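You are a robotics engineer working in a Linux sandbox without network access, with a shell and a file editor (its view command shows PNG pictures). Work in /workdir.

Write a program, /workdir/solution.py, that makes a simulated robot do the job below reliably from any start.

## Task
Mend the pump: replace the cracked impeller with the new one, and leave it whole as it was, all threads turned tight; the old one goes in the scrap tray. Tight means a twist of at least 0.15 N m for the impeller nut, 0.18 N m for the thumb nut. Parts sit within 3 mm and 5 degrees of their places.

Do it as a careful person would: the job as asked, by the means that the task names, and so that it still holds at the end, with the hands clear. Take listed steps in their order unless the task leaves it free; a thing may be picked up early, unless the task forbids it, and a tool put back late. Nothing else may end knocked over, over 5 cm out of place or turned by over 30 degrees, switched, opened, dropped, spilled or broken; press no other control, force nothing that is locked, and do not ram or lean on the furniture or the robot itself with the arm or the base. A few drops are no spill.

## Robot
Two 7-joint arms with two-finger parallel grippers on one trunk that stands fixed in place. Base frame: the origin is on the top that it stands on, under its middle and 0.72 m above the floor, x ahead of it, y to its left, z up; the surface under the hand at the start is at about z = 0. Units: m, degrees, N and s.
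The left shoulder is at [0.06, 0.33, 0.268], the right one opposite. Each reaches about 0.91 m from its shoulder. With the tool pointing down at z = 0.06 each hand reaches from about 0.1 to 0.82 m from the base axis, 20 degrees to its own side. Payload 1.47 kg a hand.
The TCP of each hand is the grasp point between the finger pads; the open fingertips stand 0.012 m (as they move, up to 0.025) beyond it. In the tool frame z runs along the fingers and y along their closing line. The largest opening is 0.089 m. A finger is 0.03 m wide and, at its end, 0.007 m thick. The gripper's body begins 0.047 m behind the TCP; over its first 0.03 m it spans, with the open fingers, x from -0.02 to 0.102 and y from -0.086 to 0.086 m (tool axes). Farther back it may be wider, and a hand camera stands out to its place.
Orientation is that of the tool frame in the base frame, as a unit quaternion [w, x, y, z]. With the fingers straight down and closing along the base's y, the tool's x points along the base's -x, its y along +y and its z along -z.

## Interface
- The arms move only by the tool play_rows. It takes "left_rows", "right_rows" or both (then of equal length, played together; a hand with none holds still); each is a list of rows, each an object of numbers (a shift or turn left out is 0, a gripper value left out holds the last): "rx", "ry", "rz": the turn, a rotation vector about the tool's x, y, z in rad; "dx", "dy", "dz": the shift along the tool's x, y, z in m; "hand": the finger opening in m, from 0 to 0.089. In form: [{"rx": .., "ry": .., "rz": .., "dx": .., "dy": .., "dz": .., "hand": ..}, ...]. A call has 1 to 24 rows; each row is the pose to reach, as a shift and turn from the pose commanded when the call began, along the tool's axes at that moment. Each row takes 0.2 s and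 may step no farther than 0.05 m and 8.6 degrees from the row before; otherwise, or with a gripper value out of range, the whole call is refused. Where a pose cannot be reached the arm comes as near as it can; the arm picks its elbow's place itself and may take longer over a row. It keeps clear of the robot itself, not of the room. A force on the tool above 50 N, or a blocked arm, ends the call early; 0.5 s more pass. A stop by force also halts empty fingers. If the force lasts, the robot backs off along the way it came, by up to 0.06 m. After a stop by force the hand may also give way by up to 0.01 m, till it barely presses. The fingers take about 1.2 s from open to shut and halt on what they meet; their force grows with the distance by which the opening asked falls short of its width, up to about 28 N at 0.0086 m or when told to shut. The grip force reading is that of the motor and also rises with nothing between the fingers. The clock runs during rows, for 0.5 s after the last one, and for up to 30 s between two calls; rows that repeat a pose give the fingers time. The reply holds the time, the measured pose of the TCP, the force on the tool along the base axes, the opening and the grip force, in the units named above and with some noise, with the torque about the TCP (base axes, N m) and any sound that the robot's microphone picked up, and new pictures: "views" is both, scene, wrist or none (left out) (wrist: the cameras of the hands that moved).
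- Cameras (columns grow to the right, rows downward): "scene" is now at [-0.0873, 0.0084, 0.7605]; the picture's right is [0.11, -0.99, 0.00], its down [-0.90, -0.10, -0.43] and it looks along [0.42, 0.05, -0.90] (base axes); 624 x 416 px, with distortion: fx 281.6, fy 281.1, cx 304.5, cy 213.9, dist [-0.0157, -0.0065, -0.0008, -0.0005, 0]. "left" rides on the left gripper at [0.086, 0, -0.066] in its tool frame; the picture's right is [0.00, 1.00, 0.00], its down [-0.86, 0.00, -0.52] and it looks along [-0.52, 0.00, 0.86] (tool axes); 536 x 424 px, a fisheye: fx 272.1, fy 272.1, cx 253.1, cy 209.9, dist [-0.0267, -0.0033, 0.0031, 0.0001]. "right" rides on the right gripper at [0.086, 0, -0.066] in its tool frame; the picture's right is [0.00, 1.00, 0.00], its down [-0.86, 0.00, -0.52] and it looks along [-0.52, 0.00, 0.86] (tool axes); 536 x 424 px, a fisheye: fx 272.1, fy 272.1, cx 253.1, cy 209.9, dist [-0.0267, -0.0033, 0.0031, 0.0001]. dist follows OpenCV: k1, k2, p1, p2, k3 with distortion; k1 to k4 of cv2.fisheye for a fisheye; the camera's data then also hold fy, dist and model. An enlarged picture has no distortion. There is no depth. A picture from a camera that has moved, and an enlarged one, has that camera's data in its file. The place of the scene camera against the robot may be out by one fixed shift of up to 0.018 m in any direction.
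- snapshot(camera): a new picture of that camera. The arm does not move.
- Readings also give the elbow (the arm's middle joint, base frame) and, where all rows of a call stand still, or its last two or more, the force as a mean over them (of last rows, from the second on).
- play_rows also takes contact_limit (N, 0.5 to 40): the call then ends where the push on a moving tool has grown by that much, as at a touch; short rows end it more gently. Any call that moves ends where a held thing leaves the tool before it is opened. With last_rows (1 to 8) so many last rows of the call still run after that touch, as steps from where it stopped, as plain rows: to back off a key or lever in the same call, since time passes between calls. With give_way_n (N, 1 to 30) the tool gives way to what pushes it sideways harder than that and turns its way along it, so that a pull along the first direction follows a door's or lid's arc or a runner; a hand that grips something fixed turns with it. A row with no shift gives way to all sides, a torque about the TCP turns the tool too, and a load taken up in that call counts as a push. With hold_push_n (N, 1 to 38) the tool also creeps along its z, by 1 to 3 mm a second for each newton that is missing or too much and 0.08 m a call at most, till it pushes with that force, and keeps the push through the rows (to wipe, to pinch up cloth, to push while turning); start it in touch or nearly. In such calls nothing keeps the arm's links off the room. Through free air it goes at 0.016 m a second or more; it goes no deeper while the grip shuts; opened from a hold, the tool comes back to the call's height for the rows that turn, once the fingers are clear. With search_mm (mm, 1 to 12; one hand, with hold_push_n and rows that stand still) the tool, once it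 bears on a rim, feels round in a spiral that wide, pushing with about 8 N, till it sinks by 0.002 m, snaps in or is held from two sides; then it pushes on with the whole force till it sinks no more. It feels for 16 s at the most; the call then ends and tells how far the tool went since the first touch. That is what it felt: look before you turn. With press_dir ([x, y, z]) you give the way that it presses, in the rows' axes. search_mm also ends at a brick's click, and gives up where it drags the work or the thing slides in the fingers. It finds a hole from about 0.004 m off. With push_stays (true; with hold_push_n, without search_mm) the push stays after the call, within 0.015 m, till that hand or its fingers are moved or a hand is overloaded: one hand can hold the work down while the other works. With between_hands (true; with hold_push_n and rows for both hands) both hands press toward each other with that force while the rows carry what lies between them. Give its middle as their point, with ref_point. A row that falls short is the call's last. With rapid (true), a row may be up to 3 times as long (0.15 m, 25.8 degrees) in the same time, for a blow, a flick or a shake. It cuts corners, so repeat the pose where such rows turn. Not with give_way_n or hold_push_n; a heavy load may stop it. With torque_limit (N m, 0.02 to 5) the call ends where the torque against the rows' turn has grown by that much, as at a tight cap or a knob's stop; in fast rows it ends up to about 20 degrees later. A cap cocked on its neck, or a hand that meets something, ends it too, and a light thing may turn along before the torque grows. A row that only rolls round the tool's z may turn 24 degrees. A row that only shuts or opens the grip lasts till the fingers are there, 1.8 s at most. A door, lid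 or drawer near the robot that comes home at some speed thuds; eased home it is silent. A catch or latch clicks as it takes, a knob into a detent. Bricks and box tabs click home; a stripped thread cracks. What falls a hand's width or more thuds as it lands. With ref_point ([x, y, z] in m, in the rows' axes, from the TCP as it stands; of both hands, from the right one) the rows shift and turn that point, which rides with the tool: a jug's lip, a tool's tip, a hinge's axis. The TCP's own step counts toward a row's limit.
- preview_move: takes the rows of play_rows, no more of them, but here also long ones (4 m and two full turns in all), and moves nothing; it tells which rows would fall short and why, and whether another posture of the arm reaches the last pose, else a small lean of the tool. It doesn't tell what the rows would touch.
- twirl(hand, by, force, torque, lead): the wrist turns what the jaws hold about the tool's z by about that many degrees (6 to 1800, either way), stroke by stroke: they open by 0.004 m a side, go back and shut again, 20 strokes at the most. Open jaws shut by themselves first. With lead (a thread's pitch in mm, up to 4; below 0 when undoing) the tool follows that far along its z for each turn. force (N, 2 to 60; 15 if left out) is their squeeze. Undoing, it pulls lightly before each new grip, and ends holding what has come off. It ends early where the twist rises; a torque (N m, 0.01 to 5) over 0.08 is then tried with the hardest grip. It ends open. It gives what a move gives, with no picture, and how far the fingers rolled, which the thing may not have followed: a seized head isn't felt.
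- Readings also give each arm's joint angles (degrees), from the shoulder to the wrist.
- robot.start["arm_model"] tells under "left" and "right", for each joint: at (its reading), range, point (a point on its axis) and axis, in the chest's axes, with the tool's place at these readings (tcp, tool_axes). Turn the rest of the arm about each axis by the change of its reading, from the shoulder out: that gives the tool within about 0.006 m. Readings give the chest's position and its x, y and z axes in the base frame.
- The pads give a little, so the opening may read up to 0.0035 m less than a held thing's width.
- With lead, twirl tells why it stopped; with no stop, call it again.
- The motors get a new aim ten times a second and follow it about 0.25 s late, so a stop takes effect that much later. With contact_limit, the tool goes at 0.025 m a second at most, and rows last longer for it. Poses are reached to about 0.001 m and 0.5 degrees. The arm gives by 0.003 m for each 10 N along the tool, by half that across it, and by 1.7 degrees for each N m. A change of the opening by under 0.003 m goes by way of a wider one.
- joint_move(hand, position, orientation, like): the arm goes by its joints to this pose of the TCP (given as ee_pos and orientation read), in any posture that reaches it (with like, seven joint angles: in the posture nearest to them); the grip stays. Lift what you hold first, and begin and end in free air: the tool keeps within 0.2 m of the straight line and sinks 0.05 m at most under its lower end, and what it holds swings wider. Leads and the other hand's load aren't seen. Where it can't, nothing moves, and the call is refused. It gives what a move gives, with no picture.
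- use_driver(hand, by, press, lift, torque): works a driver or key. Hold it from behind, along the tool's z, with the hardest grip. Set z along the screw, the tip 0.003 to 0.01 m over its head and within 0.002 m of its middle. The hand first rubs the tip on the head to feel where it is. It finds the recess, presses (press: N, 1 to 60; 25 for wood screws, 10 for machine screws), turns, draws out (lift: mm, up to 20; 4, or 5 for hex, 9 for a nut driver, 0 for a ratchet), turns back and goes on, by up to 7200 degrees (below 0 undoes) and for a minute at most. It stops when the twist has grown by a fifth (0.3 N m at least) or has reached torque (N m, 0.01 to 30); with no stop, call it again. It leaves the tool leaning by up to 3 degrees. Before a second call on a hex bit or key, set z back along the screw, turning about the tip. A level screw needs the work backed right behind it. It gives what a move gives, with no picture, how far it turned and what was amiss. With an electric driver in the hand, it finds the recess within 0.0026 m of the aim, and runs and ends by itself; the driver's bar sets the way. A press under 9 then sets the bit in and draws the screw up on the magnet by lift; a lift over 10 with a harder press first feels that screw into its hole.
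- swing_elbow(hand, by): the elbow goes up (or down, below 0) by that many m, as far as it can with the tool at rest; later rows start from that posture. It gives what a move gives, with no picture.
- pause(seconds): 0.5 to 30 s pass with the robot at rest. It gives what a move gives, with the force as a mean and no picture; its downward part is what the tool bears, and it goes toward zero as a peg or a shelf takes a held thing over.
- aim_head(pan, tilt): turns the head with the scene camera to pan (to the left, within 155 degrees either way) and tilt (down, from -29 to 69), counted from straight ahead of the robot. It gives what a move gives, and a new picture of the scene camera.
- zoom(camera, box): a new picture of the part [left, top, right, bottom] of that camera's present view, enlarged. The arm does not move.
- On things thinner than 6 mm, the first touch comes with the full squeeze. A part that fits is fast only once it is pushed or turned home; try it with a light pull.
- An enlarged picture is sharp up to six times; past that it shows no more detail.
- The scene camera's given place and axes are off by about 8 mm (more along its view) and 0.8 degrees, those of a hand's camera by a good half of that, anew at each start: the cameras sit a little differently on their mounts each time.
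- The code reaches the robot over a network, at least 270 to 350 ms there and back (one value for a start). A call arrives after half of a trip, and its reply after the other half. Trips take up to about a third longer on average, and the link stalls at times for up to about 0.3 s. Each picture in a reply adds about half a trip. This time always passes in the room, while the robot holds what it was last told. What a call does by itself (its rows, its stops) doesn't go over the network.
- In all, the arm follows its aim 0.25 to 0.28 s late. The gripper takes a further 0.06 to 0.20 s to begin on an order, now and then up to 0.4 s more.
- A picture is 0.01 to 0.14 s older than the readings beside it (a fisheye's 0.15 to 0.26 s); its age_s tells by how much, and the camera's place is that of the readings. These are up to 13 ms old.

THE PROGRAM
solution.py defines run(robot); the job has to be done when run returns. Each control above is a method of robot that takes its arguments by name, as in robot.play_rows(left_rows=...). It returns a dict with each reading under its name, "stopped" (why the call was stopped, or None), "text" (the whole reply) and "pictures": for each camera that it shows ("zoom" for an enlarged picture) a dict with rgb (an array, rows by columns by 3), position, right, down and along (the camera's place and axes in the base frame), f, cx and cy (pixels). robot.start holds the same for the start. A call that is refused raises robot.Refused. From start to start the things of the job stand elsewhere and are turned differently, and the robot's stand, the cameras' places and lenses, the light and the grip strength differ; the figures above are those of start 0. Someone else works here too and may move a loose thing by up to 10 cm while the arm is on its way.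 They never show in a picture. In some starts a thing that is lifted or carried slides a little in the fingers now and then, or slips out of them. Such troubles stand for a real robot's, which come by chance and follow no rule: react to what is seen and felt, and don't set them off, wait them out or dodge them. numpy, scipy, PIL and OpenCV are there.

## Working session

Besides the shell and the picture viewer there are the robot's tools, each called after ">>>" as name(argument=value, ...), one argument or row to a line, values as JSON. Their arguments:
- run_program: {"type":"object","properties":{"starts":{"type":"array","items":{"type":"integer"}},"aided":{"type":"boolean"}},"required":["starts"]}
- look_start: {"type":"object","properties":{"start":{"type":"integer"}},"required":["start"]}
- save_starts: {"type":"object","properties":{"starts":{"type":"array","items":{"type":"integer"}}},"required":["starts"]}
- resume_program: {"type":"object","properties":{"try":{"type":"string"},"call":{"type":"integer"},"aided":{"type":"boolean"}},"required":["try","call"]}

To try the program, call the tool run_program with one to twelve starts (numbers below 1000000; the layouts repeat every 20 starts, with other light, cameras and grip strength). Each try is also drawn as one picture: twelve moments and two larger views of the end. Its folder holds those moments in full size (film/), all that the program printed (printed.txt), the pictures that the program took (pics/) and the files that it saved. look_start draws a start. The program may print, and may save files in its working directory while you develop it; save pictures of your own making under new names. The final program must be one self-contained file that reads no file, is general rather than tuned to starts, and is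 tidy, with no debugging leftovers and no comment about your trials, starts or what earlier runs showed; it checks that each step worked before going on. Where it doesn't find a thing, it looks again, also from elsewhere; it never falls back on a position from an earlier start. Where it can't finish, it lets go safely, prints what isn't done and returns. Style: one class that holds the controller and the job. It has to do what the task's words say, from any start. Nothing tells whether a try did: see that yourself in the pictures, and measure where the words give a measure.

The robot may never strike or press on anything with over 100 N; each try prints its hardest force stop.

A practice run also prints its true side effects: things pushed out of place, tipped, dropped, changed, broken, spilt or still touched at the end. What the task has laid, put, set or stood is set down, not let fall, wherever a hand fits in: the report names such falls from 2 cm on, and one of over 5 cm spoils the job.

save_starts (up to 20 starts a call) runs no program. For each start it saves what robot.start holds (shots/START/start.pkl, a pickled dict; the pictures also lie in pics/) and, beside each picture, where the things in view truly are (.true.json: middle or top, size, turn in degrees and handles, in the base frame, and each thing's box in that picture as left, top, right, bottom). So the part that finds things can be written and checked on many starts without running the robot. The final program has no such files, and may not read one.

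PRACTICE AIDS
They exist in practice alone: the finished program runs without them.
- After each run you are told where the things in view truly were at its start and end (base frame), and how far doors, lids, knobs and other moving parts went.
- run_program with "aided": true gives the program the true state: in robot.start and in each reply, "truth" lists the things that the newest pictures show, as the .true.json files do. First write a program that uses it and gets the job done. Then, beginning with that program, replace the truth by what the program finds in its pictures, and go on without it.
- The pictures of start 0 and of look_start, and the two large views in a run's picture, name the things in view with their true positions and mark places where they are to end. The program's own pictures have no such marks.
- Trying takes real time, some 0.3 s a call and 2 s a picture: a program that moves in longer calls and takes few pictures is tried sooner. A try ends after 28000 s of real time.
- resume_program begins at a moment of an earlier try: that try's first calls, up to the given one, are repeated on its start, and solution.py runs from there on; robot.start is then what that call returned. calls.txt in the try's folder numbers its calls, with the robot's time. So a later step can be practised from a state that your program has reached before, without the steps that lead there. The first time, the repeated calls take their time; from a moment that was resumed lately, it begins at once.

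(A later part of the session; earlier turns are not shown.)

View /workdir/runs/029_start507/film.png

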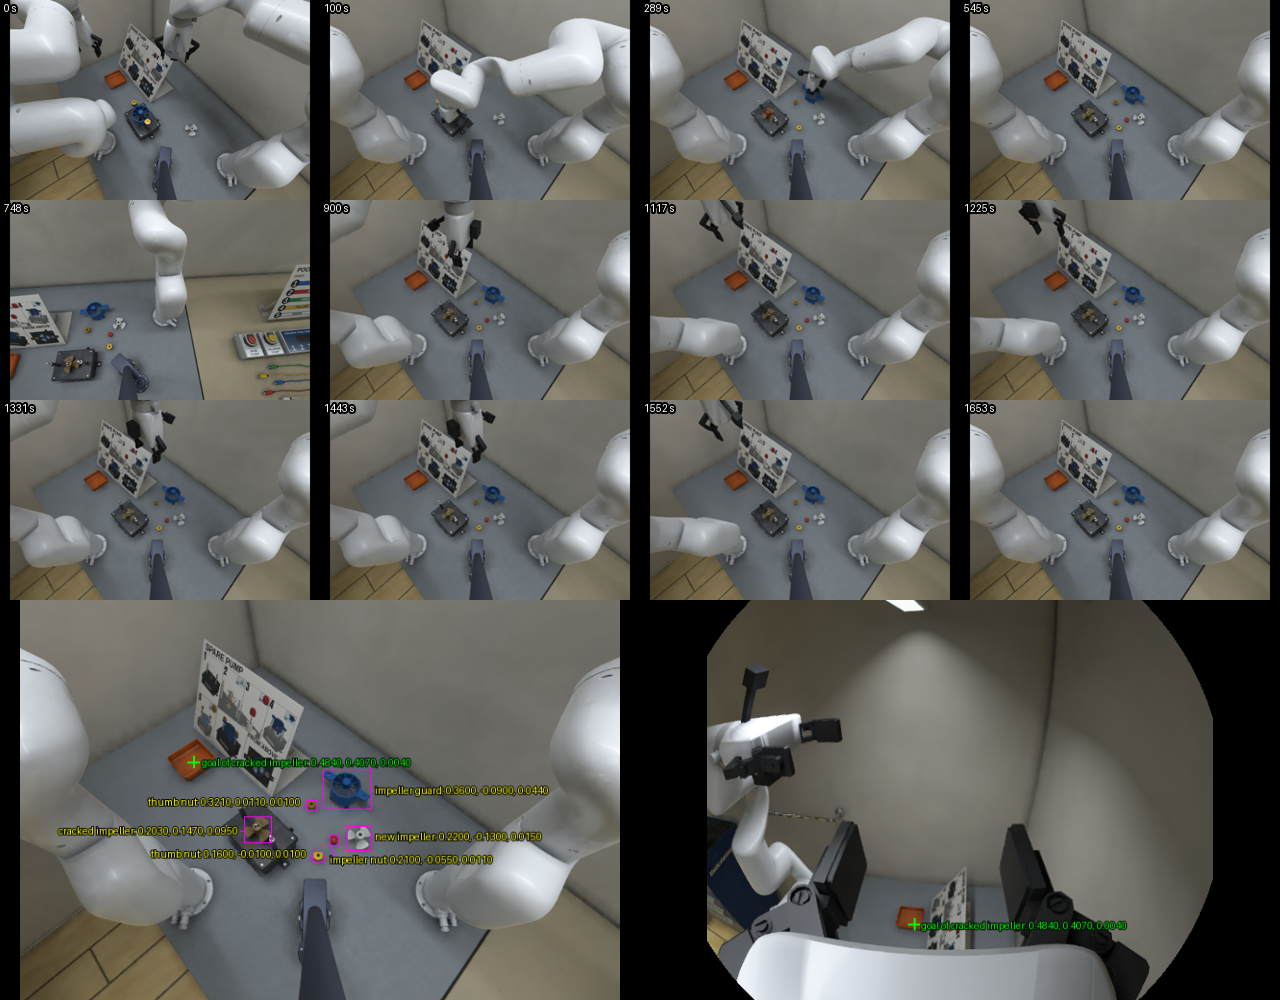

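```bash
cd /workdir; ls runs/029_start507/pics | grep png | tr '\n' ' ' | cut -c1-3000; echo; cat src/c_colour.py
```

```text
000_left.png 000_right.png 000_scene.png 004_scene.png 005_scene.png 006_scene.png 010_zoom.png 011_zoom.png 013_zoom.png 015_zoom.png 017_zoom.png 018_zoom.png 021_zoom.png 022_zoom.png 024_zoom.png 025_zoom.png 028_right.png 030_right.png 033_right.png 035_zoom.png 038_zoom.png 040_zoom.png 090_zoom.png 095_zoom.png 138_zoom.png 142_zoom.png 156_zoom.png 161_zoom.png 200_right.png 203_right.png 205_right.png 207_right.png 209_right.png 211_right.png 214_zoom.png 217_zoom.png 218_right.png 220_right.png 222_right.png 224_right.png 228_scene.png 229_scene.png 230_scene.png 233_right.png 235_right.png 237_right.png 239_right.png 242_right.png 247_left.png 249_left.png 251_left.png 253_left.png 256_left.png 258_left.png 260_left.png 263_left.png 264_left.png 267_left.png 270_left.png 273_left.png 276_scene.png 277_scene.png 278_scene.png 281_right.png 283_right.png 285_right.png 287_right.png 289_right.png 295_left.png 297_left.png 299_left.png 301_left.png 303_left.png 305_left.png 308_left.png 311_left.png 312_left.png 315_left.png 317_left.png 320_left.png 323_scene.png 324_scene.png 325_scene.png 328_right.png 330_right.png 332_right.png 334_right.png 336_right.png 342_left.png 344_left.png 346_left.png 348_left.png 350_left.png 352_left.png 354_left.png 358_left.png 359_left.png 362_left.png 364_left.png 367_left.png 370_scene.png 371_scene.png 372_scene.png 375_right.png 377_right.png 379_right.png 381_right.png 383_right.png 388_left.png 391_left.png 393_left.png 395_left.png 397_left.png 399_left.png 401_left.png 404_left.png 405_left.png 408_left.png 410_left.png 414_left.png 417_scene.png 418_scene.png 419_scene.png 422_right.png 424_right.png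 426_right.png 428_right.png 430_right.png 435_left.png 437_left.png 440_left.png 442_left.png 444_left.png 446_left.png 448_left.png 451_left.png 452_left.png 455_left.png 457_left.png 460_left.png 464_scene.png 465_scene.png 466_scene.png 469_right.png 471_right.png 473_right.png 475_right.png 477_right.png 482_left.png 484_left.png 486_left.png 488_left.png 491_left.png 493_left.png 495_left.png 498_left.png 499_left.png 502_left.png 504_left.png 507_left.png 510_scene.png 511_scene.png 512_scene.png 515_right.png 517_right.png 519_right.png 521_right.png 523_right.png 528_left.png 530_left.png 532_left.png 534_left.png 536_left.png 539_left.png 541_left.png 544_left.png 545_left.png 548_left.png 550_left.png 553_left.png 556_scene.png 557_scene.png 558_scene.png 561_right.png 563_right.png 565_right.png 567_right.png 569_right.png 574_left.png 576_left.png 578_left.png 580_left.png 582_left.png 584_left.png 587_left.png 590_left.png 591_left.png 594_left.png 596_left.png 599_left.png 602_scene.png 603_scene.png 604_scene.png 607_right.png 609_right.png 611_right.png 613_right.png 615_right.png 620_left.png 622_left.png 624_left.png 626_left.png 628_left.png 630_left.png 632_left.png 636_left.png 637_left.png 640_left.png 642_left.png 645_left.png 648_scene.png 649_scene.png 650_scene.png 653_righ

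def tones(view):
    """Log brightness, red against green, and blue against green, for each pixel."""
    red, green, blue = cv2.split(np.log(cv2.GaussianBlur(view["rgb"].astype(np.float32), (0, 0), 0.8) + 4))
    return cv2.merge([(red + green + blue) / 3, red - green, blue - green])


def coloured(tone, colour):
    """Which pixels have the colour; their tones are counted from those of the bench."""
    light, red, blue = np.moveaxis(tone, -1, 0)
    if colour == "bench":
        return (np.abs(blue - red) < 0.065) & (np.abs(blue + red) < 0.05) & (light > -0.9) & (light < 0.35)
    if colour == "white":
        return (np.abs(red - 0.03) < 0.11) & (np.abs(blue + 0.04) < 0.12)
    if colour == "blue":
        return (red < -0.2) & (blue > 0.22)
    if colour == "brass":
        return (blue < np.where(light > 0.3, -0.25, -0.48)) & (red > -0.12) & (red < 0.42)
    if colour == "red":
        return (red > 0.55) & (blue > -0.45)
    if colour == "tan":
        return (np.abs(red - 0.22) < 0.13) & (np.abs(blue + 0.38) < 0.18)
    return (red > 0.47) & (blue < -0.25)


def disc(radius):
    return cv2.getStructuringElement(cv2.MORPH_ELLIPSE, (2 * radius + 1,) * 2)


def over_surround(values, span):
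    """By how much each pixel's value exceeds the usual one round it, for values within span of zero."""
    steps = np.clip(128 + 128 * values / span, 0, 255).astype(np.uint8)
    return values - (cv2.medianBlur(steps, 131) - 127.5) * span / 128


def paper_or_fringe(tone, patch):
    """Whether a whitish patch is too yellow or too thin for the impeller."""
    _, red, blue = tone[patch > 0].T
    return np.median(red - blue) > 0.1 or patch.sum() < 0.75 * cv2.minEnclosingCircle(cv2.findNonZero(patch))[1]**2


def blanked(view, things):
    """The view with the bench's tone painted over low round things, given as pose and radius."""
    tone = view["tone"].copy()
    for pose, radius in things:
        pixels = project(view, pose[:3] + lathed([(radius, 0.004), (radius, 0.019)]))
        cv2.fillConvexPoly(tone, cv2.convexHull(np.rint(pixels).astype(np.int32)), (0, 0, 0))
    return {**view, "tone": tone}


def patches(view, colour, z, width):
    """Patches of the colour that suit a thing of that width at height z, with the share of bench round each."""
    tone = view["tone"]
    core = coloured(tone, colour)
    masks = [core]
    if colour == "white":
        # Only its lit faces are brighter than the bench; the others are merely a little warmer.
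        warmth = over_surround(cv2.GaussianBlur(tone[..., 1] - tone[..., 2], (0, 0), 1), 0.25)
        light = tone[..., 0]
        shaded = core & (warmth > 0.045) & (light > -0.6)
        core = core & (over_surround(light, 1.5) > 0.17) & (light > np.where(warmth > 0.03, -0.08, 0.32))
        masks = [core | shaded, core]
    bench = coloured(tone, "bench")
    found = []
    for mask in masks:
        mask = cv2.morphologyEx(mask.astype(np.uint8), cv2.MORPH_CLOSE, disc(2))
        for contour in cv2.findContours(mask, cv2.RETR_EXTERNAL, cv2.CHAIN_APPROX_NONE)[0]:
            rim = cv2.convexHull(on_plane(view, contour, z)[..., :2].astype(np.float32))
            place = np.array([*centroid(rim), z])
            if (0.4 < cv2.contourArea(rim) / (np.pi / 4 * width**2) < 2.6
                    and all(apart(place, other.place) > width / 3 for other in found)):
                patch = cv2.drawContours(np.zeros_like(mask), [contour], 0, 1, -1)
                surround = cv2.dilate(patch, disc(9)) > cv2.dilate(patch, disc(4))
                if core[patch > 0].mean() > 0.25 and not (colour == "white" and paper_or_fringe(tone, patch)):
                    found.append(SimpleNamespace(view=view, contour=contour[:, 0], pixel=centroid(contour),
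                                                 place=place, on_bench=bench[surround].mean()))
    return found


def three_bladed(patch):
    """Whether the brightness rises and falls three times round a point near the patch's middle."""
    angles = np.arange(0, 360, 10)
    steps = np.arange(-0.012, 0.013, 0.003)
    ring = np.column_stack([(0.026 * unit(angles)).T + patch.place[:2], np.full(len(angles), 0.01)])
    light = sample(patch.view["tone"], project(patch.view, [ring + [x, y, 0] for x in steps for y in steps]))[..., 0]
    swing = np.abs((light * np.exp(3j * np.radians(angles))).mean(1))
    return bool(np.any((2 * swing**2 > 0.5 * light.var(1)) & (swing > 0.07)))


def pump_in(view):
    """The places of the two thumb nuts with the guard between them, or None."""
    nuts = [patch.place[:2] for patch in patches(view, "brass", 0.155, 0.029)]
    guards = [patch.place[:2] for patch in patches(view, "blue", 0.13, 0.11)]
    pairs = [(abs(apart(a, b) - 2 * STUD_OFFSET) + apart((a + b) / 2, guard) / 2, a, b)
             for i, a in enumerate(nuts) for b in nuts[:i] for guard in guards]
    miss, a, b = min(pairs, key=lambda pair: pair[0], default=(1, None, None))
    return np.array([a, b]) if miss < 0.02 else None
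```

```bash
cd /workdir && cat t26.py; echo ------; cat t13.py | head -50; cat runs/029_start507/pics/006_scene.json | head -c 900; echo; sed -n 1,8p runs/029_start507/calls.txt | cut -c1-200; sed -n 212,232p runs/029_start507/calls.txt | cut -c1-200
```

```text
# wide pictures after a call: args run call part_index [n] ; draws candidates (green) and raw mask (magenta)
from t17 import *
import os,re
def state(r,n): return [f for f in sorted(glob.glob('runs/%s/state*'%r),key=lambda f:int(f.split('_')[-1][:-4])) if int(f.split('_')[-1][:-4])<=int(n)][-1]
def pics_after(r,call):
    calls=[int(l.split()[0][1:-1]) for l in open('runs/%s/log.txt'%r) if re.match(r'\[\d+\] \d+ (hand_view|head_views|close_picture)',l)]
    ks=sorted((os.path.basename(f)[:-4] for f in glob.glob('runs/%s/pics/*.png'%r) if '/000_' not in f),key=lambda k:int(k.split('_')[0]))
    assert len(ks)==len(calls),(len(ks),len(calls))
    return [(c,k) for c,k in zip(calls,ks) if c>=call]
def show(r,call,idx,n=3,skip=0):
    P=load(state(r,call),S.PumpRepair); P.map_obstacles(); th=P.things[idx]; out=[]
    for c,k in [x for x in pics_after(r,call) if 'zoom' not in x[1]][skip:skip+n]:
        v=wide(P,r,k); im=v['rgb'].copy()
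        if th.colour!='white': cv2.drawContours(im,cv2.findContours(S.coloured(v['tone'],th.colour).astype(np.uint8),1,1)[0],-1,(255,0,255))
        cs=P.candidates(v,th)
        for p in cs: cv2.polylines(im,[p.contour],True,(0,255,0))
        print(r,c,k,[(p.place.round(3).tolist(),round(float(p.on_bench),2)) for p in cs][:3]); im=cv2.resize(im,(500,380)); cv2.putText(im,'%s %d'%(r,c),(5,20),0,.6,(255,255,0),2); out.append(im)
    return out
if __name__=='__main__':
    out=sum([show(a.split(':')[0],*map(int,a.split(':')[1:])) for a in sys.argv[1:]],[]); out+=[out[0]*0]*(-len(out)%3)
    cv2.imwrite('pics/m.png',np.vstack([np.hstack(out[i:i+3]) for i in range(0,len(out),3)])[...,::-1])
------
# maps from states: args run:call ...
from stub import *
import glob; np.set_printoptions(precision=3)
T=[]
for a in sys.argv[1:]:
    r,n=a.split(':'); st=[f for f in sorted(glob.glob('runs/%s/state*'%r),key=lambda f:int(f.split('_')[-1][:-4])) if int(f.split('_')[-1][:-4])<=int(n)][-1]
    P=load(st,S.PumpRepair); P.map_obstacles(); H=np.minimum(P.heights,.33)
    im=cv2.applyColorMap((H/.33*255).astype(np.uint8)[::-1,::-1],2); im[P.bare[::-1,::-1]]=im[P.bare[::-1,::-1]]*.7+70
    px=lambda q:(int((.95-q[1])/.005),int((1-q[0])/.005)); cv2.line(im,px(P.aim),px(P.aim[:2]+.1*S.unit(P.yaw)),(255,255,255))
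    print(st,P.hand,P.aim,P.yaw,P.clearance([*P.aim,P.yaw]),[(t.where,None if t.pose is None else (t.pose[:2]*1000).astype(int).tolist()) for t in P.things]); T.append(im[10:250])
c=min(4,len(T)); T+=[T[0]*0]*(-len(T)%c); M=np.vstack([np.hstack(T[i:i+c]) for i in range(0,len(T),c)]); cv2.imwrite('pics/m.png',cv2.resize(M,None,fx=4//c,fy=4//c,interpolation=0) if c>1 else cv2.resize(M,None,fx=2,fy=2,interpolation=0))
{"position": [-0.0825, 0.0, 0.7641], "right": [-0.0001, -1.0, 0.0], "down": [-0.8836, 0.0001, -0.4683], "along": [0.4683, 0.0, -0.8836], "f": 292.5, "cx": 304.5, "cy": 213.9, "fy": 292.0, "dist": [-0.0157, -0.0065, -0.0008, -0.0005, 0], "model": "radial", "age_s": 0.043}
1 3.5 s joint_move
2 7.5 s joint_move
3 9.5 s aim_head
4 12.2 s aim_head
5 14.2 s aim_head
6 17.4 s joint_move
7 19.9 s joint_move
8 20.2 s zoom
212 485.7 s snapshot
213 489.3 s joint_move
214 489.6 s snapshot
215 493.4 s joint_move
216 493.7 s snapshot
217 497.4 s joint_move
218 497.7 s snapshot
219 503.9 s joint_move
220 504.2 s snapshot
221 507.9 s joint_move
222 508.2 s snapshot
223 510.5 s joint_move
224 513.8 s joint_move
225 514.1 s snapshot
226 514.9 s snapshot
227 518.6 s joint_move
228 522.0 s joint_move
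229 522.3 s snapshot
230 526.0 s joint_move
231 526.3 s snapshot
232 528.6 s joint_move
```

View /workdir/runs/029_start509/film.png

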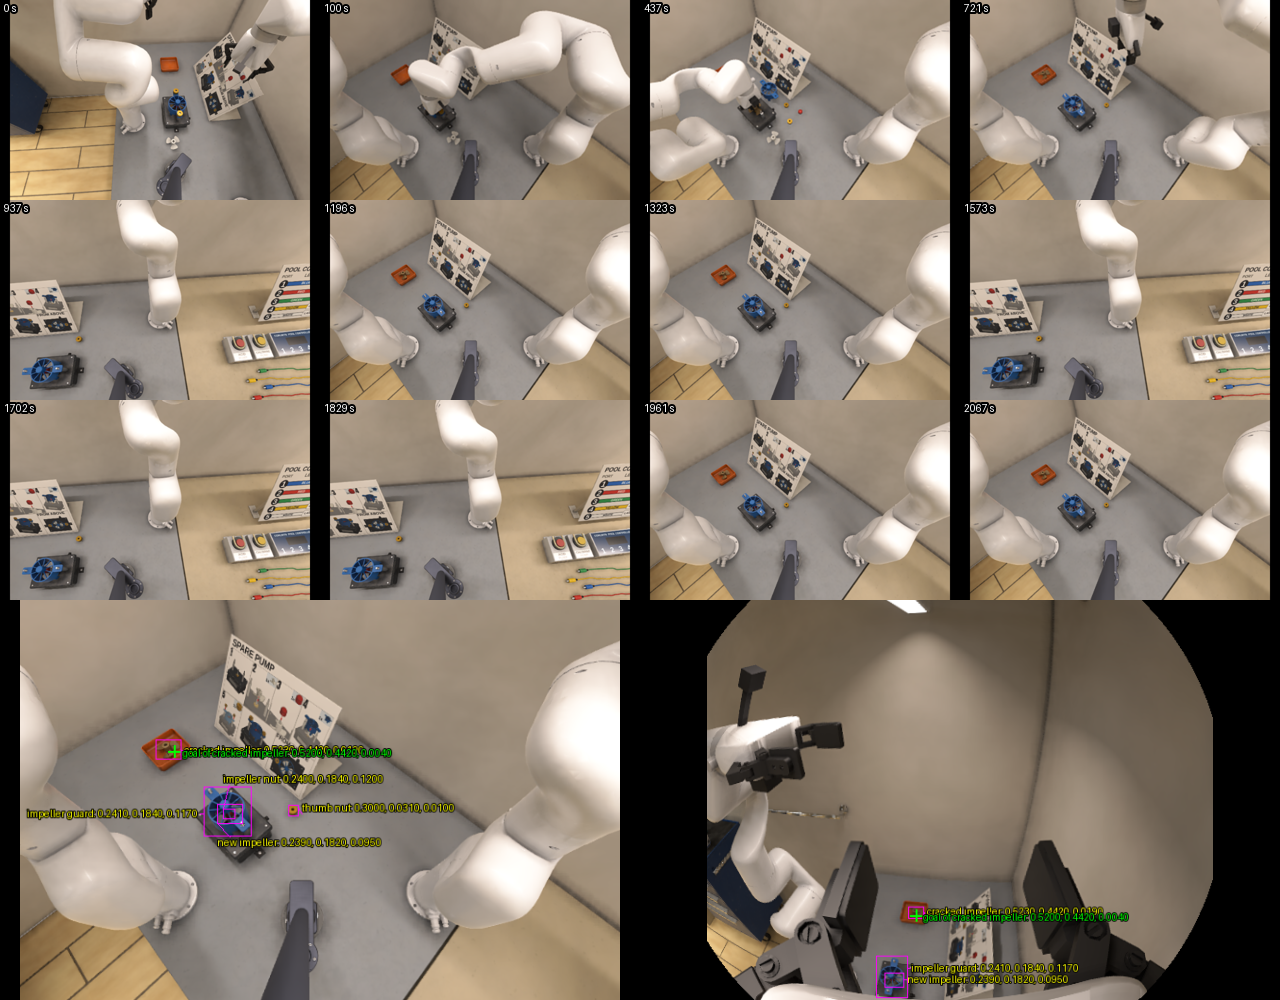

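```bash
cd /workdir && cat stub.py; echo -----; cat t17.py | head -30; echo ----; cat src/_dev.py; echo ----; cat src/_res.py; ls runs | grep -E "start[0-9]*07$|start7$|start27$|start427"
```

```text
import pickle, numpy as np, cv2, time, sys
import solution as S
from scipy.spatial.transform import Rotation as R
class Stub:
    class Refused(Exception): pass
    def __init__(s):
        s.start=pickle.load(open('shots/0/start.pkl','rb')); s.r=dict(s.start); s.r['text']=''; s.floor=.027; s.w=.025
    def set(s,h,p,A): s.r[h+'_ee_pos']=list(p); s.r[h+'_orientation']=list(np.roll(R.from_matrix(A).as_quat(),1))
    def joint_move(s,hand,position,orientation,like): s.r[hand+'_ee_pos']=position; s.r[hand+'_orientation']=orientation; s.r['stopped']=None; return dict(s.r)
    def pause(s,**k): return dict(s.r,stopped=None)
    def preview_move(s,**k): return dict(text='every row is in reach',stopped=None)
    def play_rows(s,left_rows=None,right_rows=None,**k):
        h='left' if left_rows else 'right'; rows=left_rows or right_rows; assert len(rows)<=24,len(rows)
        p=np.array(s.r[h+'_ee_pos']); A=R.from_quat(np.roll(s.r[h+'_orientation'],-1)).as_matrix(); s.r['stopped']=None
        for r in rows:
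            if 'hand' in r: assert 0<=r['hand']<=.089; s.r[h+'_finger_gap']=max(r['hand'],s.w)
        r=rows[-1]; q=p+A@[r.get(x,0) for x in('dx','dy','dz')]
        if q[2]<s.floor and 'contact_limit' in k: q[2]=s.floor; s.r['stopped']='touch'
        if k.get('torque_limit',0)>.2: s.r['stopped']='torque measured'
        s.set(h,q,A@R.from_rotvec([r.get(x,0) for x in('rx','ry','rz')]).as_matrix()); return dict(s.r)
def load(f,cls=None):
    rb=Stub(); P=(cls or S.Dev)(rb); st=pickle.load(open(f,'rb'))
    for k in ('hand','worker','helper','raised','aim','yaw','mounts','bare'): setattr(P,k,st[k])
    for a,b in zip(P.things,st['things']): a.where,a.pose,a.seat=b.where,b.pose,b.seat; a.turn=getattr(b,'turn',0); a.stroke=getattr(b,'stroke',None)
    P.hand=P.hand or P.worker; rb.set(P.hand,P.aim,S.tool_frame(P.yaw)); P.reading.update(rb.r)
    if 'fixed' in st: P.fixed=st['fixed']
    else:
        import glob,os; S0=pickle.load(open(sorted(glob.glob(os.path.dirname(f)+'/state*'))[2],'rb')); b=P.bare; P.bare=S0['bare']; W=[t.where for t in P.things]
        for t in P.things[:5]: t.where='lost'
        P.map_room(); P.bare=b
        for t,w in zip(P.things,W): t.where=w
    return P
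def mapimg(P):
    h=sum((r==0)*1. for r in P.room); return cv2.applyColorMap((h/h.max()*255).astype(np.uint8)[::-1,::-1],2)
if __name__=='__main__':
    P=load('runs/014_start0/state_313.pkl'); P.cap_nut.where='lost'; t=time.time()
    P.map_obstacles(); print('map',time.time()-t); cv2.imwrite('pics/map.png',mapimg(P))
    P.rescue(P.cap_nut,np.array([.259,-.094,.0125]),S.turned([-90,0,0])); print(time.time()-t)
    P.cap_nut.where='bench'; P.locate=lambda p,g,*a: np.array(g,float); P.trace=lambda p,g,*a:(0,0,np.array(g,float)); P.cap_nut.stroke=[-74,226]; P.on_thread=lambda r: True
    P.pick_up(P.cap_nut,P.worker); P.robot.floor=.144; P.screw_on(P.cap_nut)
    F = pickle.load(open('runs/014_start3/fits.pkl','rb'))
    for i in (3,4,14,23,26,29):
        v,shape,guess,a,k,pose,share=F[i]; v['rgb']=cv2.imdecode(v['jpg'],1); S.fit_outline(v,shape,guess,*a)
    import json
    from PIL import Image
    seen={}
    for n in ('378','406','413','421'):
        c=json.load(open(f'runs/014_start0/pics/{n}_right.json')); c['rgb']=np.array(Image.open(f'runs/014_start0/pics/{n}_right.png').convert('RGB')); c['position']=np.array(c['position'])
        P.reading['right_elbow']=[.06,-.33,.55]; P.reading['left_elbow']=[.06,.33,.55]
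        v=P.wide_view({'pictures':{'right':c}},'right'); P.cap_nut.pose=np.array([.25,-.08,0,0])
        for p in P.things[:-1]:
            cs=P.candidates(v,p)
            if cs: seen.setdefault(p.name,(p,[]))[1].append(cs[0])
    for p,s in seen.values():
        if len(s)>1: t=time.time(); print(p.name,p.pose*1000); S.fit_solid(s,p.shape,[0]); print(time.time()-t)
    c=json.load(open('runs/014_start0/pics/390_scene.json')); v=dict(c); v['position']=np.array(c['position']); v['axes']=np.column_stack([c['right'],c['down'],c['along']])
    print(1000*(S.on_plane(v,[(251.7,57.5),(355.8,139.2)],.265)-S.on_plane(v,[(230,143.3),(310,221.7)],0)))
-----
from stub import *
import glob,json
from PIL import Image
np.set_printoptions(precision=3,suppress=True,linewidth=200)
def last(r): return sorted(glob.glob('runs/%s/state*'%r),key=lambda f:int(f.split('_')[-1][:-4]))[-1]
def pic(r,n):
    c=json.load(open(f'runs/{r}/pics/{n}.json')); c['rgb']=np.array(Image.open(f'runs/{r}/pics/{n}.png').convert('RGB')); c['position']=np.array(c['position']); return c
def wide(P,r,n):
    cam=n.split('_')[1]; P.reading['right_elbow']=[.06,-.33,.55]; P.reading['left_elbow']=[.06,.33,.55]
    return P.wide_view({'pictures':{cam:pic(r,n)}},cam)
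if __name__=='__main__':
    P=load(last('019_start114'),S.PumpRepair); n=P.thumb_nuts[0]; P.map_obstacles(n)
    for h in ('right','left'):
        P.hand=h
        for t in (0,-18,-28):
            P.map_obstacles(n); pose,room=P.tight_grip(np.array([.088,-.042,.028]),None,t); P.map_obstacles(); g=pose+[0,0,.048,0]; g[2]=P.free_height(g,.008); print(h,t,pose,room,g[2],P.clearance(g))
    P=load(last('019_start115'),S.PumpRepair); P.map_obstacles(); T=[]
    for k in ('296','301','305','219'):
        v=wide(P,'019_start115',k+'_right'); print(k,[p.place for p in S.patches(v,'orange',.025,.135)],v['tone'][150,255],v['tone'][215,205]); T.append(S.coloured(v['tone'],'orange')*255)
    cv2.imwrite('pics/m.png',np.hstack(T).astype(np.uint8)[::2,::2])
----


# ---- DEV ----
import sys, pickle, time, traceback
np.set_printoptions(precision=1, suppress=True, linewidth=200)
FITS = []; CAP = 2600
_fit = fit_outline
def fit_outline(view, shape, guess, *a, **k):
    pose, share = _fit(view, shape, guess, *a, **k)
    v = {x: y for x, y in view.items() if x != 'rgb'}; v['jpg'] = cv2.imencode('.jpg', view['rgb'], [1, 97])[1]
    FITS.append((v, shape, np.array(guess), a, k, pose, share))
    print('   FIT', len(FITS) - 1, shape, 'at', pose[:3] * 1000, 'd', (pose[:3] - guess[:3]) * 1000, pose[3:], 'q %.2f' % share)
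    return pose, share
_solid = fit_solid
LIES = []
def fit_solid(seen, shape, *a):
    foot, axes, q = _solid(seen, shape, *a)
    if sys._getframe(1).f_code.co_name == 'fit_solid': return foot, axes, q
    LIES.append((shape, [(dict({x: y for x, y in p.view.items() if x not in ('rgb', 'tone')}, jpg=cv2.imencode('.jpg', p.view['rgb'], [1, 97])[1]), p.contour) for p in seen], foot, axes, q, Dev.truth.copy()))
    print('   LIE', len(LIES) - 1, shape, len(seen), 'foot', foot * 1000, 'lean %.0f head %.0f q %.2f' % (np.degrees(np.arccos(axes[2, 2].clip(-1, 1))), heading_of(axes[:, 2]), q), sorted([(t['centre'], t.get('tilt')) for n, t in Dev.truth.items() if n.split()[-1] == shape.split()[-1]], key=lambda t: np.linalg.norm(t[0] - foot))[:1])
    return foot, axes, q
class Dev(PumpRepair):
    truth = {}
    n = 0
    def command(self, name, **k):
        try: r = super().command(name, **k)
        except LookupError as e: print('   REFUSED', name, k, e); raise
        self.n += 1
        if self.reading['time_s'] > CAP: raise ValueError('time cap')
        if r.get('truth'): Dev.truth = {'%d %s' % (i, t['name']): t for i, t in enumerate(r['truth'])}
        rows = [v for a, v in k.items() if a.endswith('_rows')]
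        kk = {a: v for a, v in k.items() if not a.endswith('_rows') and a not in ('orientation', 'like', 'box', 'hand', 'position', 'camera', 'seconds')}
        if rows: kk['rows'] = '%d g%s %s' % (len(rows[0]), rows[0][0].get('hand'), np.array([rows[0][-1].get(x, 0) * s for x, s in (('dx', 1000), ('dy', 1000), ('dz', 1000), ('rz', -57.3), ('ry', 57.3))])[:5 if rows[0][-1].get('ry') else 4])
        extra = [l for l in r['text'].split('\n') if not l.startswith(('time_s', 'left_', 'right_', 'chest', 'head pan')) and 'joints allow' not in l and 'picture' not in l]
        h = self.hand; R = self.reading
        st = '' if not h or name in ('zoom', 'snapshot', 'preview_move') else '%s %s yaw %.0f F %s Tz %s gap %.1f' % (h[0], self.tcp * 1000, heading_of(self.tool_axes()[:, 0]), R[h + '_ft_force'], R[h + '_ft_torque'][2], self.gap * 1000)
        if name == "joint_move" or (self.tilt or rows and rows[0][-1].get("ry")) and st: st += " q %s" % np.array(R[k.get("hand", h) + "_joint angles"]).astype(int)
        print('[%d] %.0f' % (self.n, R['time_s']), '<'.join(f.name for f in traceback.extract_stack()[-2:-5:-1]), kk or '', st, r['stopped'] or '', [x for x in extra if x != r['stopped']] or '')
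        if name == 'zoom' and self.held: print('   TRUE in hand', [(t['name'], (t['centre'] - self.tcp) * 1000, t.get('tilt')) for t in r.get('truth', []) if np.linalg.norm(t.get('centre', 9) - self.tcp) < .06])
        return r
    def attempt(self, label, step, args):
        state = {k: v for k, v in self.__dict__.items() if k not in ('robot', 'views', 'room', 'reading')}
        pickle.dump(state, open('state_%03d.pkl' % self.n, 'wb'))
        print('STEP', label, 'call', self.n)
        ok = super().attempt(label, step, args)
        if self.levels is not None and 'take off the cr' in label or 'find the new' in label or not ok:
            h = sum((r == 0) * 1. for r in self.room) if self.room is not None else self.bare * 1.
            cv2.imwrite('map_%03d.png' % self.n, cv2.applyColorMap((h / h.max() * 255).astype(np.uint8)[::-1, ::-1], 2))
        return ok
def run(robot):
    out = sys.stdout; sys.stdout = open('log.txt', 'w', buffering=1); t = time.process_time()
    try: Dev(robot).run()
    except Exception: print(traceback.format_exc())
    finally:
        pickle.dump(FITS, open('fits.pkl', 'wb')); pickle.dump(LIES, open('lies.pkl', 'wb')); print('cwd', __import__('os').getcwd(), file=open('cwd.txt', 'w')); sys.stdout = out
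        L = open('log.txt').read().split('\n'); print('\n'.join([L[-2][:60] or L[-3]]), 'troubles', sum(l.startswith('Trouble') for l in L))
----

def run(robot):
    import base64, zlib
    out = sys.stdout; sys.stdout = open('log.txt', 'w', buffering=1)
    try:
        P = Dev(robot); P.__dict__.update(pickle.loads(zlib.decompress(base64.b64decode('eNrt3H+Q3HV9x/HvN7k7AsSQonViy2DGKh5TpVKnM4LgpoYmypEAwXaQQWEvt8n3yOXu2NtrEiRKxwZMuzSMfAH5UakDWkRKC6SUOqDhhwrUoZYKbXDkxzijw5CZDtNSUaH2u/f7kvu1l9v73N0+nn/4gEtyl7x3s/fKIVzRcN3LcdTXzrS53JDkO9vSckNHYVMpLTdt6ypuKRTTcmOxfXNSeUNS6OjO3pAsKjcV8+09hbZ0T9qcNFxTXpxv35qW397Zu7V7x0kXbewqFk7a2ttRas8Xi/kdaXnpRcXCxq7OnlKxd2MpvTZ7j33fMy0f0dnW/12uTVuiXenquDW9Kt2QNrfELYt3pcnScmNbaUd3ofJDFm36ULr7C/3furgcn5auX7/+zF9n9f1PS1RKW3evXvHTpatWH/vs87li7i2nnvKr/blHXmu+cM8j38ml2TeXF+/Ib0uTI8tNPRvzHfli9l6T3xz9fpN3HPpeVy+55QPHvP9jf/CRVemV2fcqN5TaO0rp2migctPWrt7OUk+6M00akqOTZZVfSLJ88JfRlP3Nit2rP/Dk9x94+2N/8hurrv/KC5849XOP5p6+77mO/a+vXHVGy0f++NryK7kL/7Lxx/90yTPf3vWHG15fc9NNfT/hnvKRrfm2i3q6u7J3/6nsI7fmi4X0kI+xbkW87vL4yr5fTOvJI490+VhH+ujf3BpH87K4v0jjX6i2p3f8CU9U29M7/kQnqvHpHX92bx/Hjj+VE9X+9I4f6AXH8QO+4Dj+7AzMeLzTO/5sDNY4dvxgf5B1/Dl4e8cPd3rHD3d5xw96e8cPd/rB43sQZv/yg8f3OyDI7Yf++OVss3764T9+OdxsX94n3jlxe8cPdnnHD3l6tw94e9cPeHrHD3d5tw94etcPeXq3D3d61w95escPeHq3D3h7xw92eccPeXrHD3h6xw94escPeHrHD3h6xw94escPeHrHD3h6xw94escPeHrHD3h6xw94escPeHrHD3h6xw93eccPenvHD3d6xw94escPd3nHD3r72Okdvx5PX9fHj4Pn9o5fj6ev1+PHsePP49NHjh/s9P61oGAvOJHjz/fT19fxZ+5gjh9m4czkWHL5ad3L7cPd3vUD/Ikqcvxwf5qd4Xfq9OGe+LHTh7t97PThbh974rv9PBqZUS0eT9f3vK/d9Q/ncDNz++EfX0df0znc3wgz8Btp1M8oqttm//aRpn2/w7y9i8/M8Z1+tq8/Qy9YOqzju/2sH39GPldoWld0+tC394IT4vjmZdDbO32g40/zawluXPMvMbv93Lu9E7u928vtfa51e7d3e6d3e7d3e7efz6d3fLevy9NP7fj19ijF8Rw5fv39LonjOXL8hfIqVcVPfI7cfuF8iqjuBTb49RfUJ+hp/z4PcPwFto6m+uuI4/DHX2jTdGq/kjhQ1f0UFtZ2mQP/6a5qHnu7MfQD5fKOX2+3j93e8R3f7R2/bm4fu73j1+XtY7d3/Lq8fez2jl+Xt4/d3vHr8vax2zt+Xd4+dnvHr8vbx27v+HV5e8d3fMd3fMd3fMd3fMd3fMd3fMd3fMd3fMd3fMd3fMd3fMd3fMd3fMd3/Hlz/Njxnd7xHX8BHj9y/FDH7/s4keMHOP4ceHmr2+NHjh/o+HPkE3s9Hn/OrKr6O/4cmrT1dvwRHyH48evsiwuj3n3op3793X7o5KFfd+rsK5qj3n/gF/0oqqvjz6UvIkV1dfs59RW8qO5vX/miTpDjR3O92v1yR46cEM/8qL5uH01w+9n+z/9GUV0dPxrnFSfEF/SjqK6OP8Z7HPoT1my/7ERRXR1//Hc/cuk7fQ2uP+f+uU39HH/yDzF7x4+iujr+VD7CrP9zm/q4fVTV7SOnn8HjT3jyuP8Fp/8Pt/1vcPqZO361H6p2T/0oqrfjV/WKM/j8d/paH3+87+P0s/HMH/k9art2osjxx3nHI2d+LV50osjxx3uno9804+ePIscf830e+raZft2JIsef8oep/RewHX9Wjh9FdX78cLePFkqzcoMZPX7k9t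M4vtOHOH48Y8ePIscP9KoTRY4/nePPyj+2qZ/jV/X1zFr+o4M6PH6VX02evT9S1MHxJ3mvYz4ETj8rtz/o65mH98GiBdvM32OC7+H0NX02DnzdeLzXIqef8Wd+PPWPEzn9zB4/ruKDRE5/uMef/oeInH5Wbz+t/4N+FDn+GFeJp/8hpvwho8jxZ+YsB/9Yp5/m8ae6bQ4an9UcP4ocf/zbT+N1J5ry7aO6qvrbT/elZwofMYocf4LLTHCiyf6vm5N+xMjtJ719PNlTe3q3jyLHn/g2E3zN7PBedaLI8ady+2kO/Yk+YlSnVbPu48M4/gQfL4ocf/IRMv614jia6L+yM9GHiyLHn/rth+8dVf07wumrPH401hM/HuM/21j9R4vcvrrbR2P9MXeKp3T66o4/sCPjCV7wp/yy4/TVHX/4aT3ezar5F0OdvorjT/4yHbt9jY4/1ncYNXWquafXnKquP2rhHDJ1qh2Nbn/Ytx/8D0fFbl/L44/+XHrQP005rNs7/mTHH+v2h45LI7MWxz9oQx58s+pO7zWnmuMfst/H+BPt9L6i4+KTHX/UjSf5kW5fo9tHUTyTH8S5Jz9+rT6Ea09+/Bp9CLeewvVr8wEceirHr8n7d+Ygx3f6Ko4/8+/ficO95Mvx58lrvvsvqKEvx58Xx3cTn3HdXvP6ywtyfMeX48/Z4zuIJ77jy/UdX47v+HL8hXd7x59z1/eghDu+24c7vpejcJ9wfTIIdXyfiMO96rh9uOtboOGO7/Zz4fjONOufcJ0+4DPf7Wf79gc/9Z0o0PH9eyVBj6/AX16Q49fB8R0k3PHdwxPfE1+zenznCHd9xwh2fKcIdn13CHX9ufXzua554C/SUtpabtzUvr3QliZHJ8taol1psvyqdEPa3BKvWxGvuzy+Mk1W7P5o9ObSgR/yrlUkybnsdHM/kiRJcv7vejufJEmSXHi73s4nSZIkF96ut/NJkiTJhbfr7XySJEly4e16O58kSZJceLvezidJkiQX3q6380mSJMmFt+vtfJIkSXLh7Xo7nyRJklx4u97OJ0mSpF2/8PN4kyRJ0q6380mSJEm73s4nSZIk7Xo7nyRJkrTr7XySJEna9bLzSZIkadfb+SRJkqRdb+eTJEmSdr2dT5IkSbtedj5JkiTtetn5JEmStOvtfJIkSdKut/NJkiRp18vOJ0mSpF0vO58kSZJ2vex8kiRJ2vXyPCdJkrTrZeeTJEnSrpedT5IkSbtedj5JkiTtetn5JEmSdr1k55MkSdr1svNJkiRp18vOJ0mSpF0vO58kSdKul+x8kiRJu16y80mSJO162fkkSZK062XnkyRJ2vWSnU+SJGnXS3Y+SZKkXS/Z+SRJkna9ZOeTJEm7XrLzSZIk7XrJzidJkrTrJTufJEnSrpfsfJIkaddLsvNJkqRdL9n5JEmSdr1k55MkSdr1kp1PkiTtekl2PkmStOsl2fkkSdKul+T1iSRJ2vWSnU+SJO16SXY+SZK06yXZ+SRJ0q6XZOeTJEm7XpKdT5KkXS/JzidJkna9JDufJEna9ZLsfJIkaddLsvNJkrTrJcnOJ0nSrpdk55MkSbtekp1PkiTtekl2PkmSdr0k2fkkSdr1kmTnkyRp10uS12WSJO16SXY+SZJ2vSTZ+SRJ2vWSZOeTJGnXS5KdT5KkXS9Jdj5J0q6XJDufJEm7XpLsfJIk7XpJsvNJkrTrJcnOJ0na9ZIkO58kaddLkp1PkqRdL0l2PkmSdr0k2fkkSbtekmTnkyTtekmSnU+StOslSXY+SdKulyQ7nyRJSZKdT5K06yVJdj5J0q6XJNn5JEm7XpJk55MkJUl2PknSrpck2fkkSbtekmTnkyTtekmSnU+SlCTJzidJu16SJJ9PSdKulyTZ+SRJu16SZOeTJH2ukSTZ+SRp10uSZOeTpF0vSZKdT5J2vSTJzidJ2vWSJDufJO16SZLsfZK06yVJsvNJ0q6XJMnOJ0m7XpJk55OkXS9Jkp1Pkva9JEl2Pkna+ZIk2fkkaedLkmTnk6QkSbLzSdr5kiTZ+SRp50uSZOeTpJ0vSZKdT5J2viRJdj5J2vmSJNn5JO18SZLsfJK08yVJsvNJ0s6XJMnOJ0k7X5IkO58k7XxJkux8kna+JEmyC0ja+ZIk2fkkaedLkmTnk6SdL0mSnU+Sdr4kSXY+Sdr5kiTZ+STtfEmS7HyStPMlSbLzSdLOlyTJzidJO1+SJDufJO18SZLsfJJ2viRJdj5J2vmSJNn5JGnnS5Jk55OknS9Jkp1Pkna+JEl2Pkk7X5Ik2fkk7XxJkux8krTzJUmy80nSzpckyc4nSTtfkiQ7nyTtfEmS7HySdr4kSXY+Sdr5kiTZ+SRp50uSZOeTpJ0vSZKdT5J2viRJdj5JO1+SJD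ufJO18SZLsfJK08yVJsvNJ0s6XJMnOJ0k7X5IkO58kJUmSnU/Szpckyc4nSTtfkiT7niTtfEmS7HqStPMlSbLrSdLOlyTZ9SRp50uSZNeTpJ0vSZJdT5J2viRJdj1J2vmSJLueJGnnS5LsepK08yVJsutJ0s6XJMmuJ0k7X5Jk15Mk7XxJkl1PkrTzJUl2PUnSzpck2fUkaedLkux6kqSdL0my60mSdr4kya4nSdr5kiS7niRp50uSXU+StPMlSXY9SdLOlyTZ9SRJO1+SZNeTJO18SbLrSZK08yXJridJ2vmSJLueJGnnS5LsepKknS9Jdj1Jkna+JNn1JEna+ZJk15MkaedLkl1PkrTzJcmuJ0nSzpcku54kSTtfkux6kiTtfEmy60mStPMl2fUkSdr5kmTXkyRp50uSXU+SpJ0vSXY9SZJ2viS7niRJ2vmS7HqSJClJdj1Jkna+JNn1JEna+ZLsepIkaedLsutJkqSdL8muJ0mSdr4ku54kSTtfkl1PkiTtfEl2PUmStPMl2fUkSdLOl2TXkyRJO1+S1zmSJO18SXY9SZK08yXZ9SRJ0s6XZNeTJEk7X5LXJ5IkaedLdj1JkqSdL9n1JEnSzpdk15MkSTtfktcXkiRp50t2PUmSpJ0v2fUkSZJ2vmTXkyRJO1+S1weSJGnnS3Y9SZKknS/Z9SRJkna+ZNeTJEna+ZJdT5Ik7XzJridJkrTzJbueJEnSzpfsepIkSTtfsutJkiTtfNn1JEmStPNl15MkSdr5kl1PkiRp50t2PUmSpJ0vu54kSZJ2vux6kiRJ2vmy60mSJO18ya4nSZK082XXkyRJ0s6XXU+SJEk7X3Y9SZIk7XzZ9SRJkpRdT5IkSTtfdj1JkiTtfNn1JEmStPNl15MkSdLOt+tJkiRJO9+uJ0mSpJ0vu54kSZJ2vux6kiRJ2vl2PUmSJGnn2/UkSZKknW/XkyRJ0s6XXU+SJEk7364nSZIk7Xy7niRJkrTz7XqSJEnSzrfrSZIkyYW78z2uJEmSpF1PkiRJ2vl2PUmSJGnn2/UkSZKkne/xIEmSJBfCzvc4kCRJkvN/57s7SZIkOf93vjuTJEmS83/nuytJkiQ5/3e+O5IkSZLzf+e7G0mSJDn/d747kSRJkvN/57sLSZIkSZIkSZIkSZIkSZIkSZIkSZIkSZIkSZIkSZIkSZIkSZIkSZIkSXJueV3zUf1/mZbS1vJRpaR3a+tFnb2lnvRTaXO5sbSju9CTlo85r31rd0dhfX5roac7v7GQXpueuCHdmX2Phs7sbWl5WWchX1zZ96NXZj86LTf2JPnu7BuOHPG2po1dHV29xewbW4v5nuzdNvQU8qU0OTpZ1hLtSpPlV6Ub0uaWuKUh+5sVu1evvHXxc79YvvOx3NMrvnjgezd+M3fg3AeO3/XKw7mVt+x69Kqr16zq+zk3dHf1FCZ4J2c1/87Wk1ofy71xzeanbv/Z578dDbT8mQMN2z59Rv87adyWFIqFys+s0LkxyX5mpd5iZ5q8M3nX6iV39bS8ddlDm/alV2bvudyY79lS2Jbuzn5Ie1spSdfmbv7qT877+VP7y41the5Rb2hKCu2bk1L2lmtLD17y2V/8qNywqXK84b9vKubb2nt7srf81QPnvrLr+AfKTYXtpUJn5cd8sfOGq89+4cPlxu58aWPl3d76rT99fO8p55cbs28v7sjecEXruqdf/fob5catA9/jxf5fWXbX9s4t2d9vWXLTot73rCk3dReK7V1taUtcbtxcbO/uSVui7P229/+oT1z20tq73/aZ7MHe1t5T+cg/uO0/jjq9+/ZyU0+p2LWlUHkm9F/ixjO/9vN35jb0X6L/TXufe19D98Udq/reVOhtTT7e/8RIziq/ZdOop0SyPjk7OSc5N9kw/mN1zin/+fg3nv7X3F8/ceHdH/q7x8d8wJNPjv/jlz13/8/O6v5hbsNv/dd533vHrtzgY33FzbneY//iw/0//uIkn7T2/+yfveOFRd95qTDwC9q0O9k89OglyfBftg89Ysklw3+5ZehRSzqGHq5k69ADlXQOPURJ19CDk3QPPS7JpS1xUmyJkp6hByEpDZ0/6R26+xkv7lxx72vnjbz788c8/N8n7NoydPdC9sj25ott6fADkFyfnfz65JxyQ2tHb/Y7ZIK7bz/+k/nn3/tkbvErGzYse/OR3E++evNjK//h3inf/cSTl3x52zNP5V5f9MytXzr/z4d+j93f9Y39pz+x5pC7D377yLt/qe+uv6zc/YHllbPdWbn7/X/0lSf3ff7Yyt3vOeHl7T98838qd79j4Ptmd7/vg31V7v5Qd+Vyl1bu3vdYtF1Qufuzm/qq3P3yu5acfMLLO7K7783uvre3tXzExnz3RX3PzuHn7dLsta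7Q0VEoDjxt+75T/1+fU15cLLRVdcoTL9zzyGvND075lEfvuvpX33392VzP+T+4+O/PunfolMedenrDe1ecve/gU757zx35s1Zv2jfOKW8Z+CVnp7zuz5re/ePf++3KKb8w8B2yU5YHvkN2ymsGnqzZKW/qfw5XTjl4tNFP4dLA83XEU/icgR+ePYW/3/zaI3suPHHEU/hv33rggtt+f9RT+H3/u3vD3T8dfgqXF3d1jHz+lpdvLOY3bim0rRx8QCoPxpLhv8kejVK+s6pH4zNvu3vtS5ftnfKjccQxp13w6PXP5/b+c3zcJc/sz73x9VefXtfanWv7bOvd93yrdZwn9qdXjXw0Bp+L2aPxtat+d9HSj3+z8mh8eeCl45Lhv8wejdsGXluyR+P2gQtnj8Y9lW8+90Dl0Rh8a/Zo7L+x0k2VR2P7wON5acv27NE4rXLLzuyT1Mgndfb3I++YPJGdL/us114qTOuAV+x5+dUXn3j/vskOeMb6+/7vgy/8S+7MGx5a82T3vqGn8799bv9dVy9aO+LpvHbwm0KeraFUzO8YebejerInYffK/jevT17JrtbUVcx3bp74bNEkTXa24y5/eOUv//353Hta1t7Z++v9uTF//KFny2714MBvvfZRB9o78OvPDvSP2Tc3v/Zo5UAPZ2+77KWPZb/+Cyq/ibNff1Mpae/c3Df+kjOTnckNyZ3Jd5MfJQcK5bgzbXm096T/B6Ud6Fg='))))
        robot.start['pictures'] = robot.snapshot(camera='right')['pictures']; P.hand = 'right'; P.raised = {'left'}; P.note_stop()
        P.attempt('fit new', P.install, (P.new,))
    except Exception: print(traceback.format_exc())
    finally: sys.stdout = out
016_start7
017_start7
021_start27
023_start307
024_start407
025_start407
026_start407
027_start27
028_start427
029_start507
```

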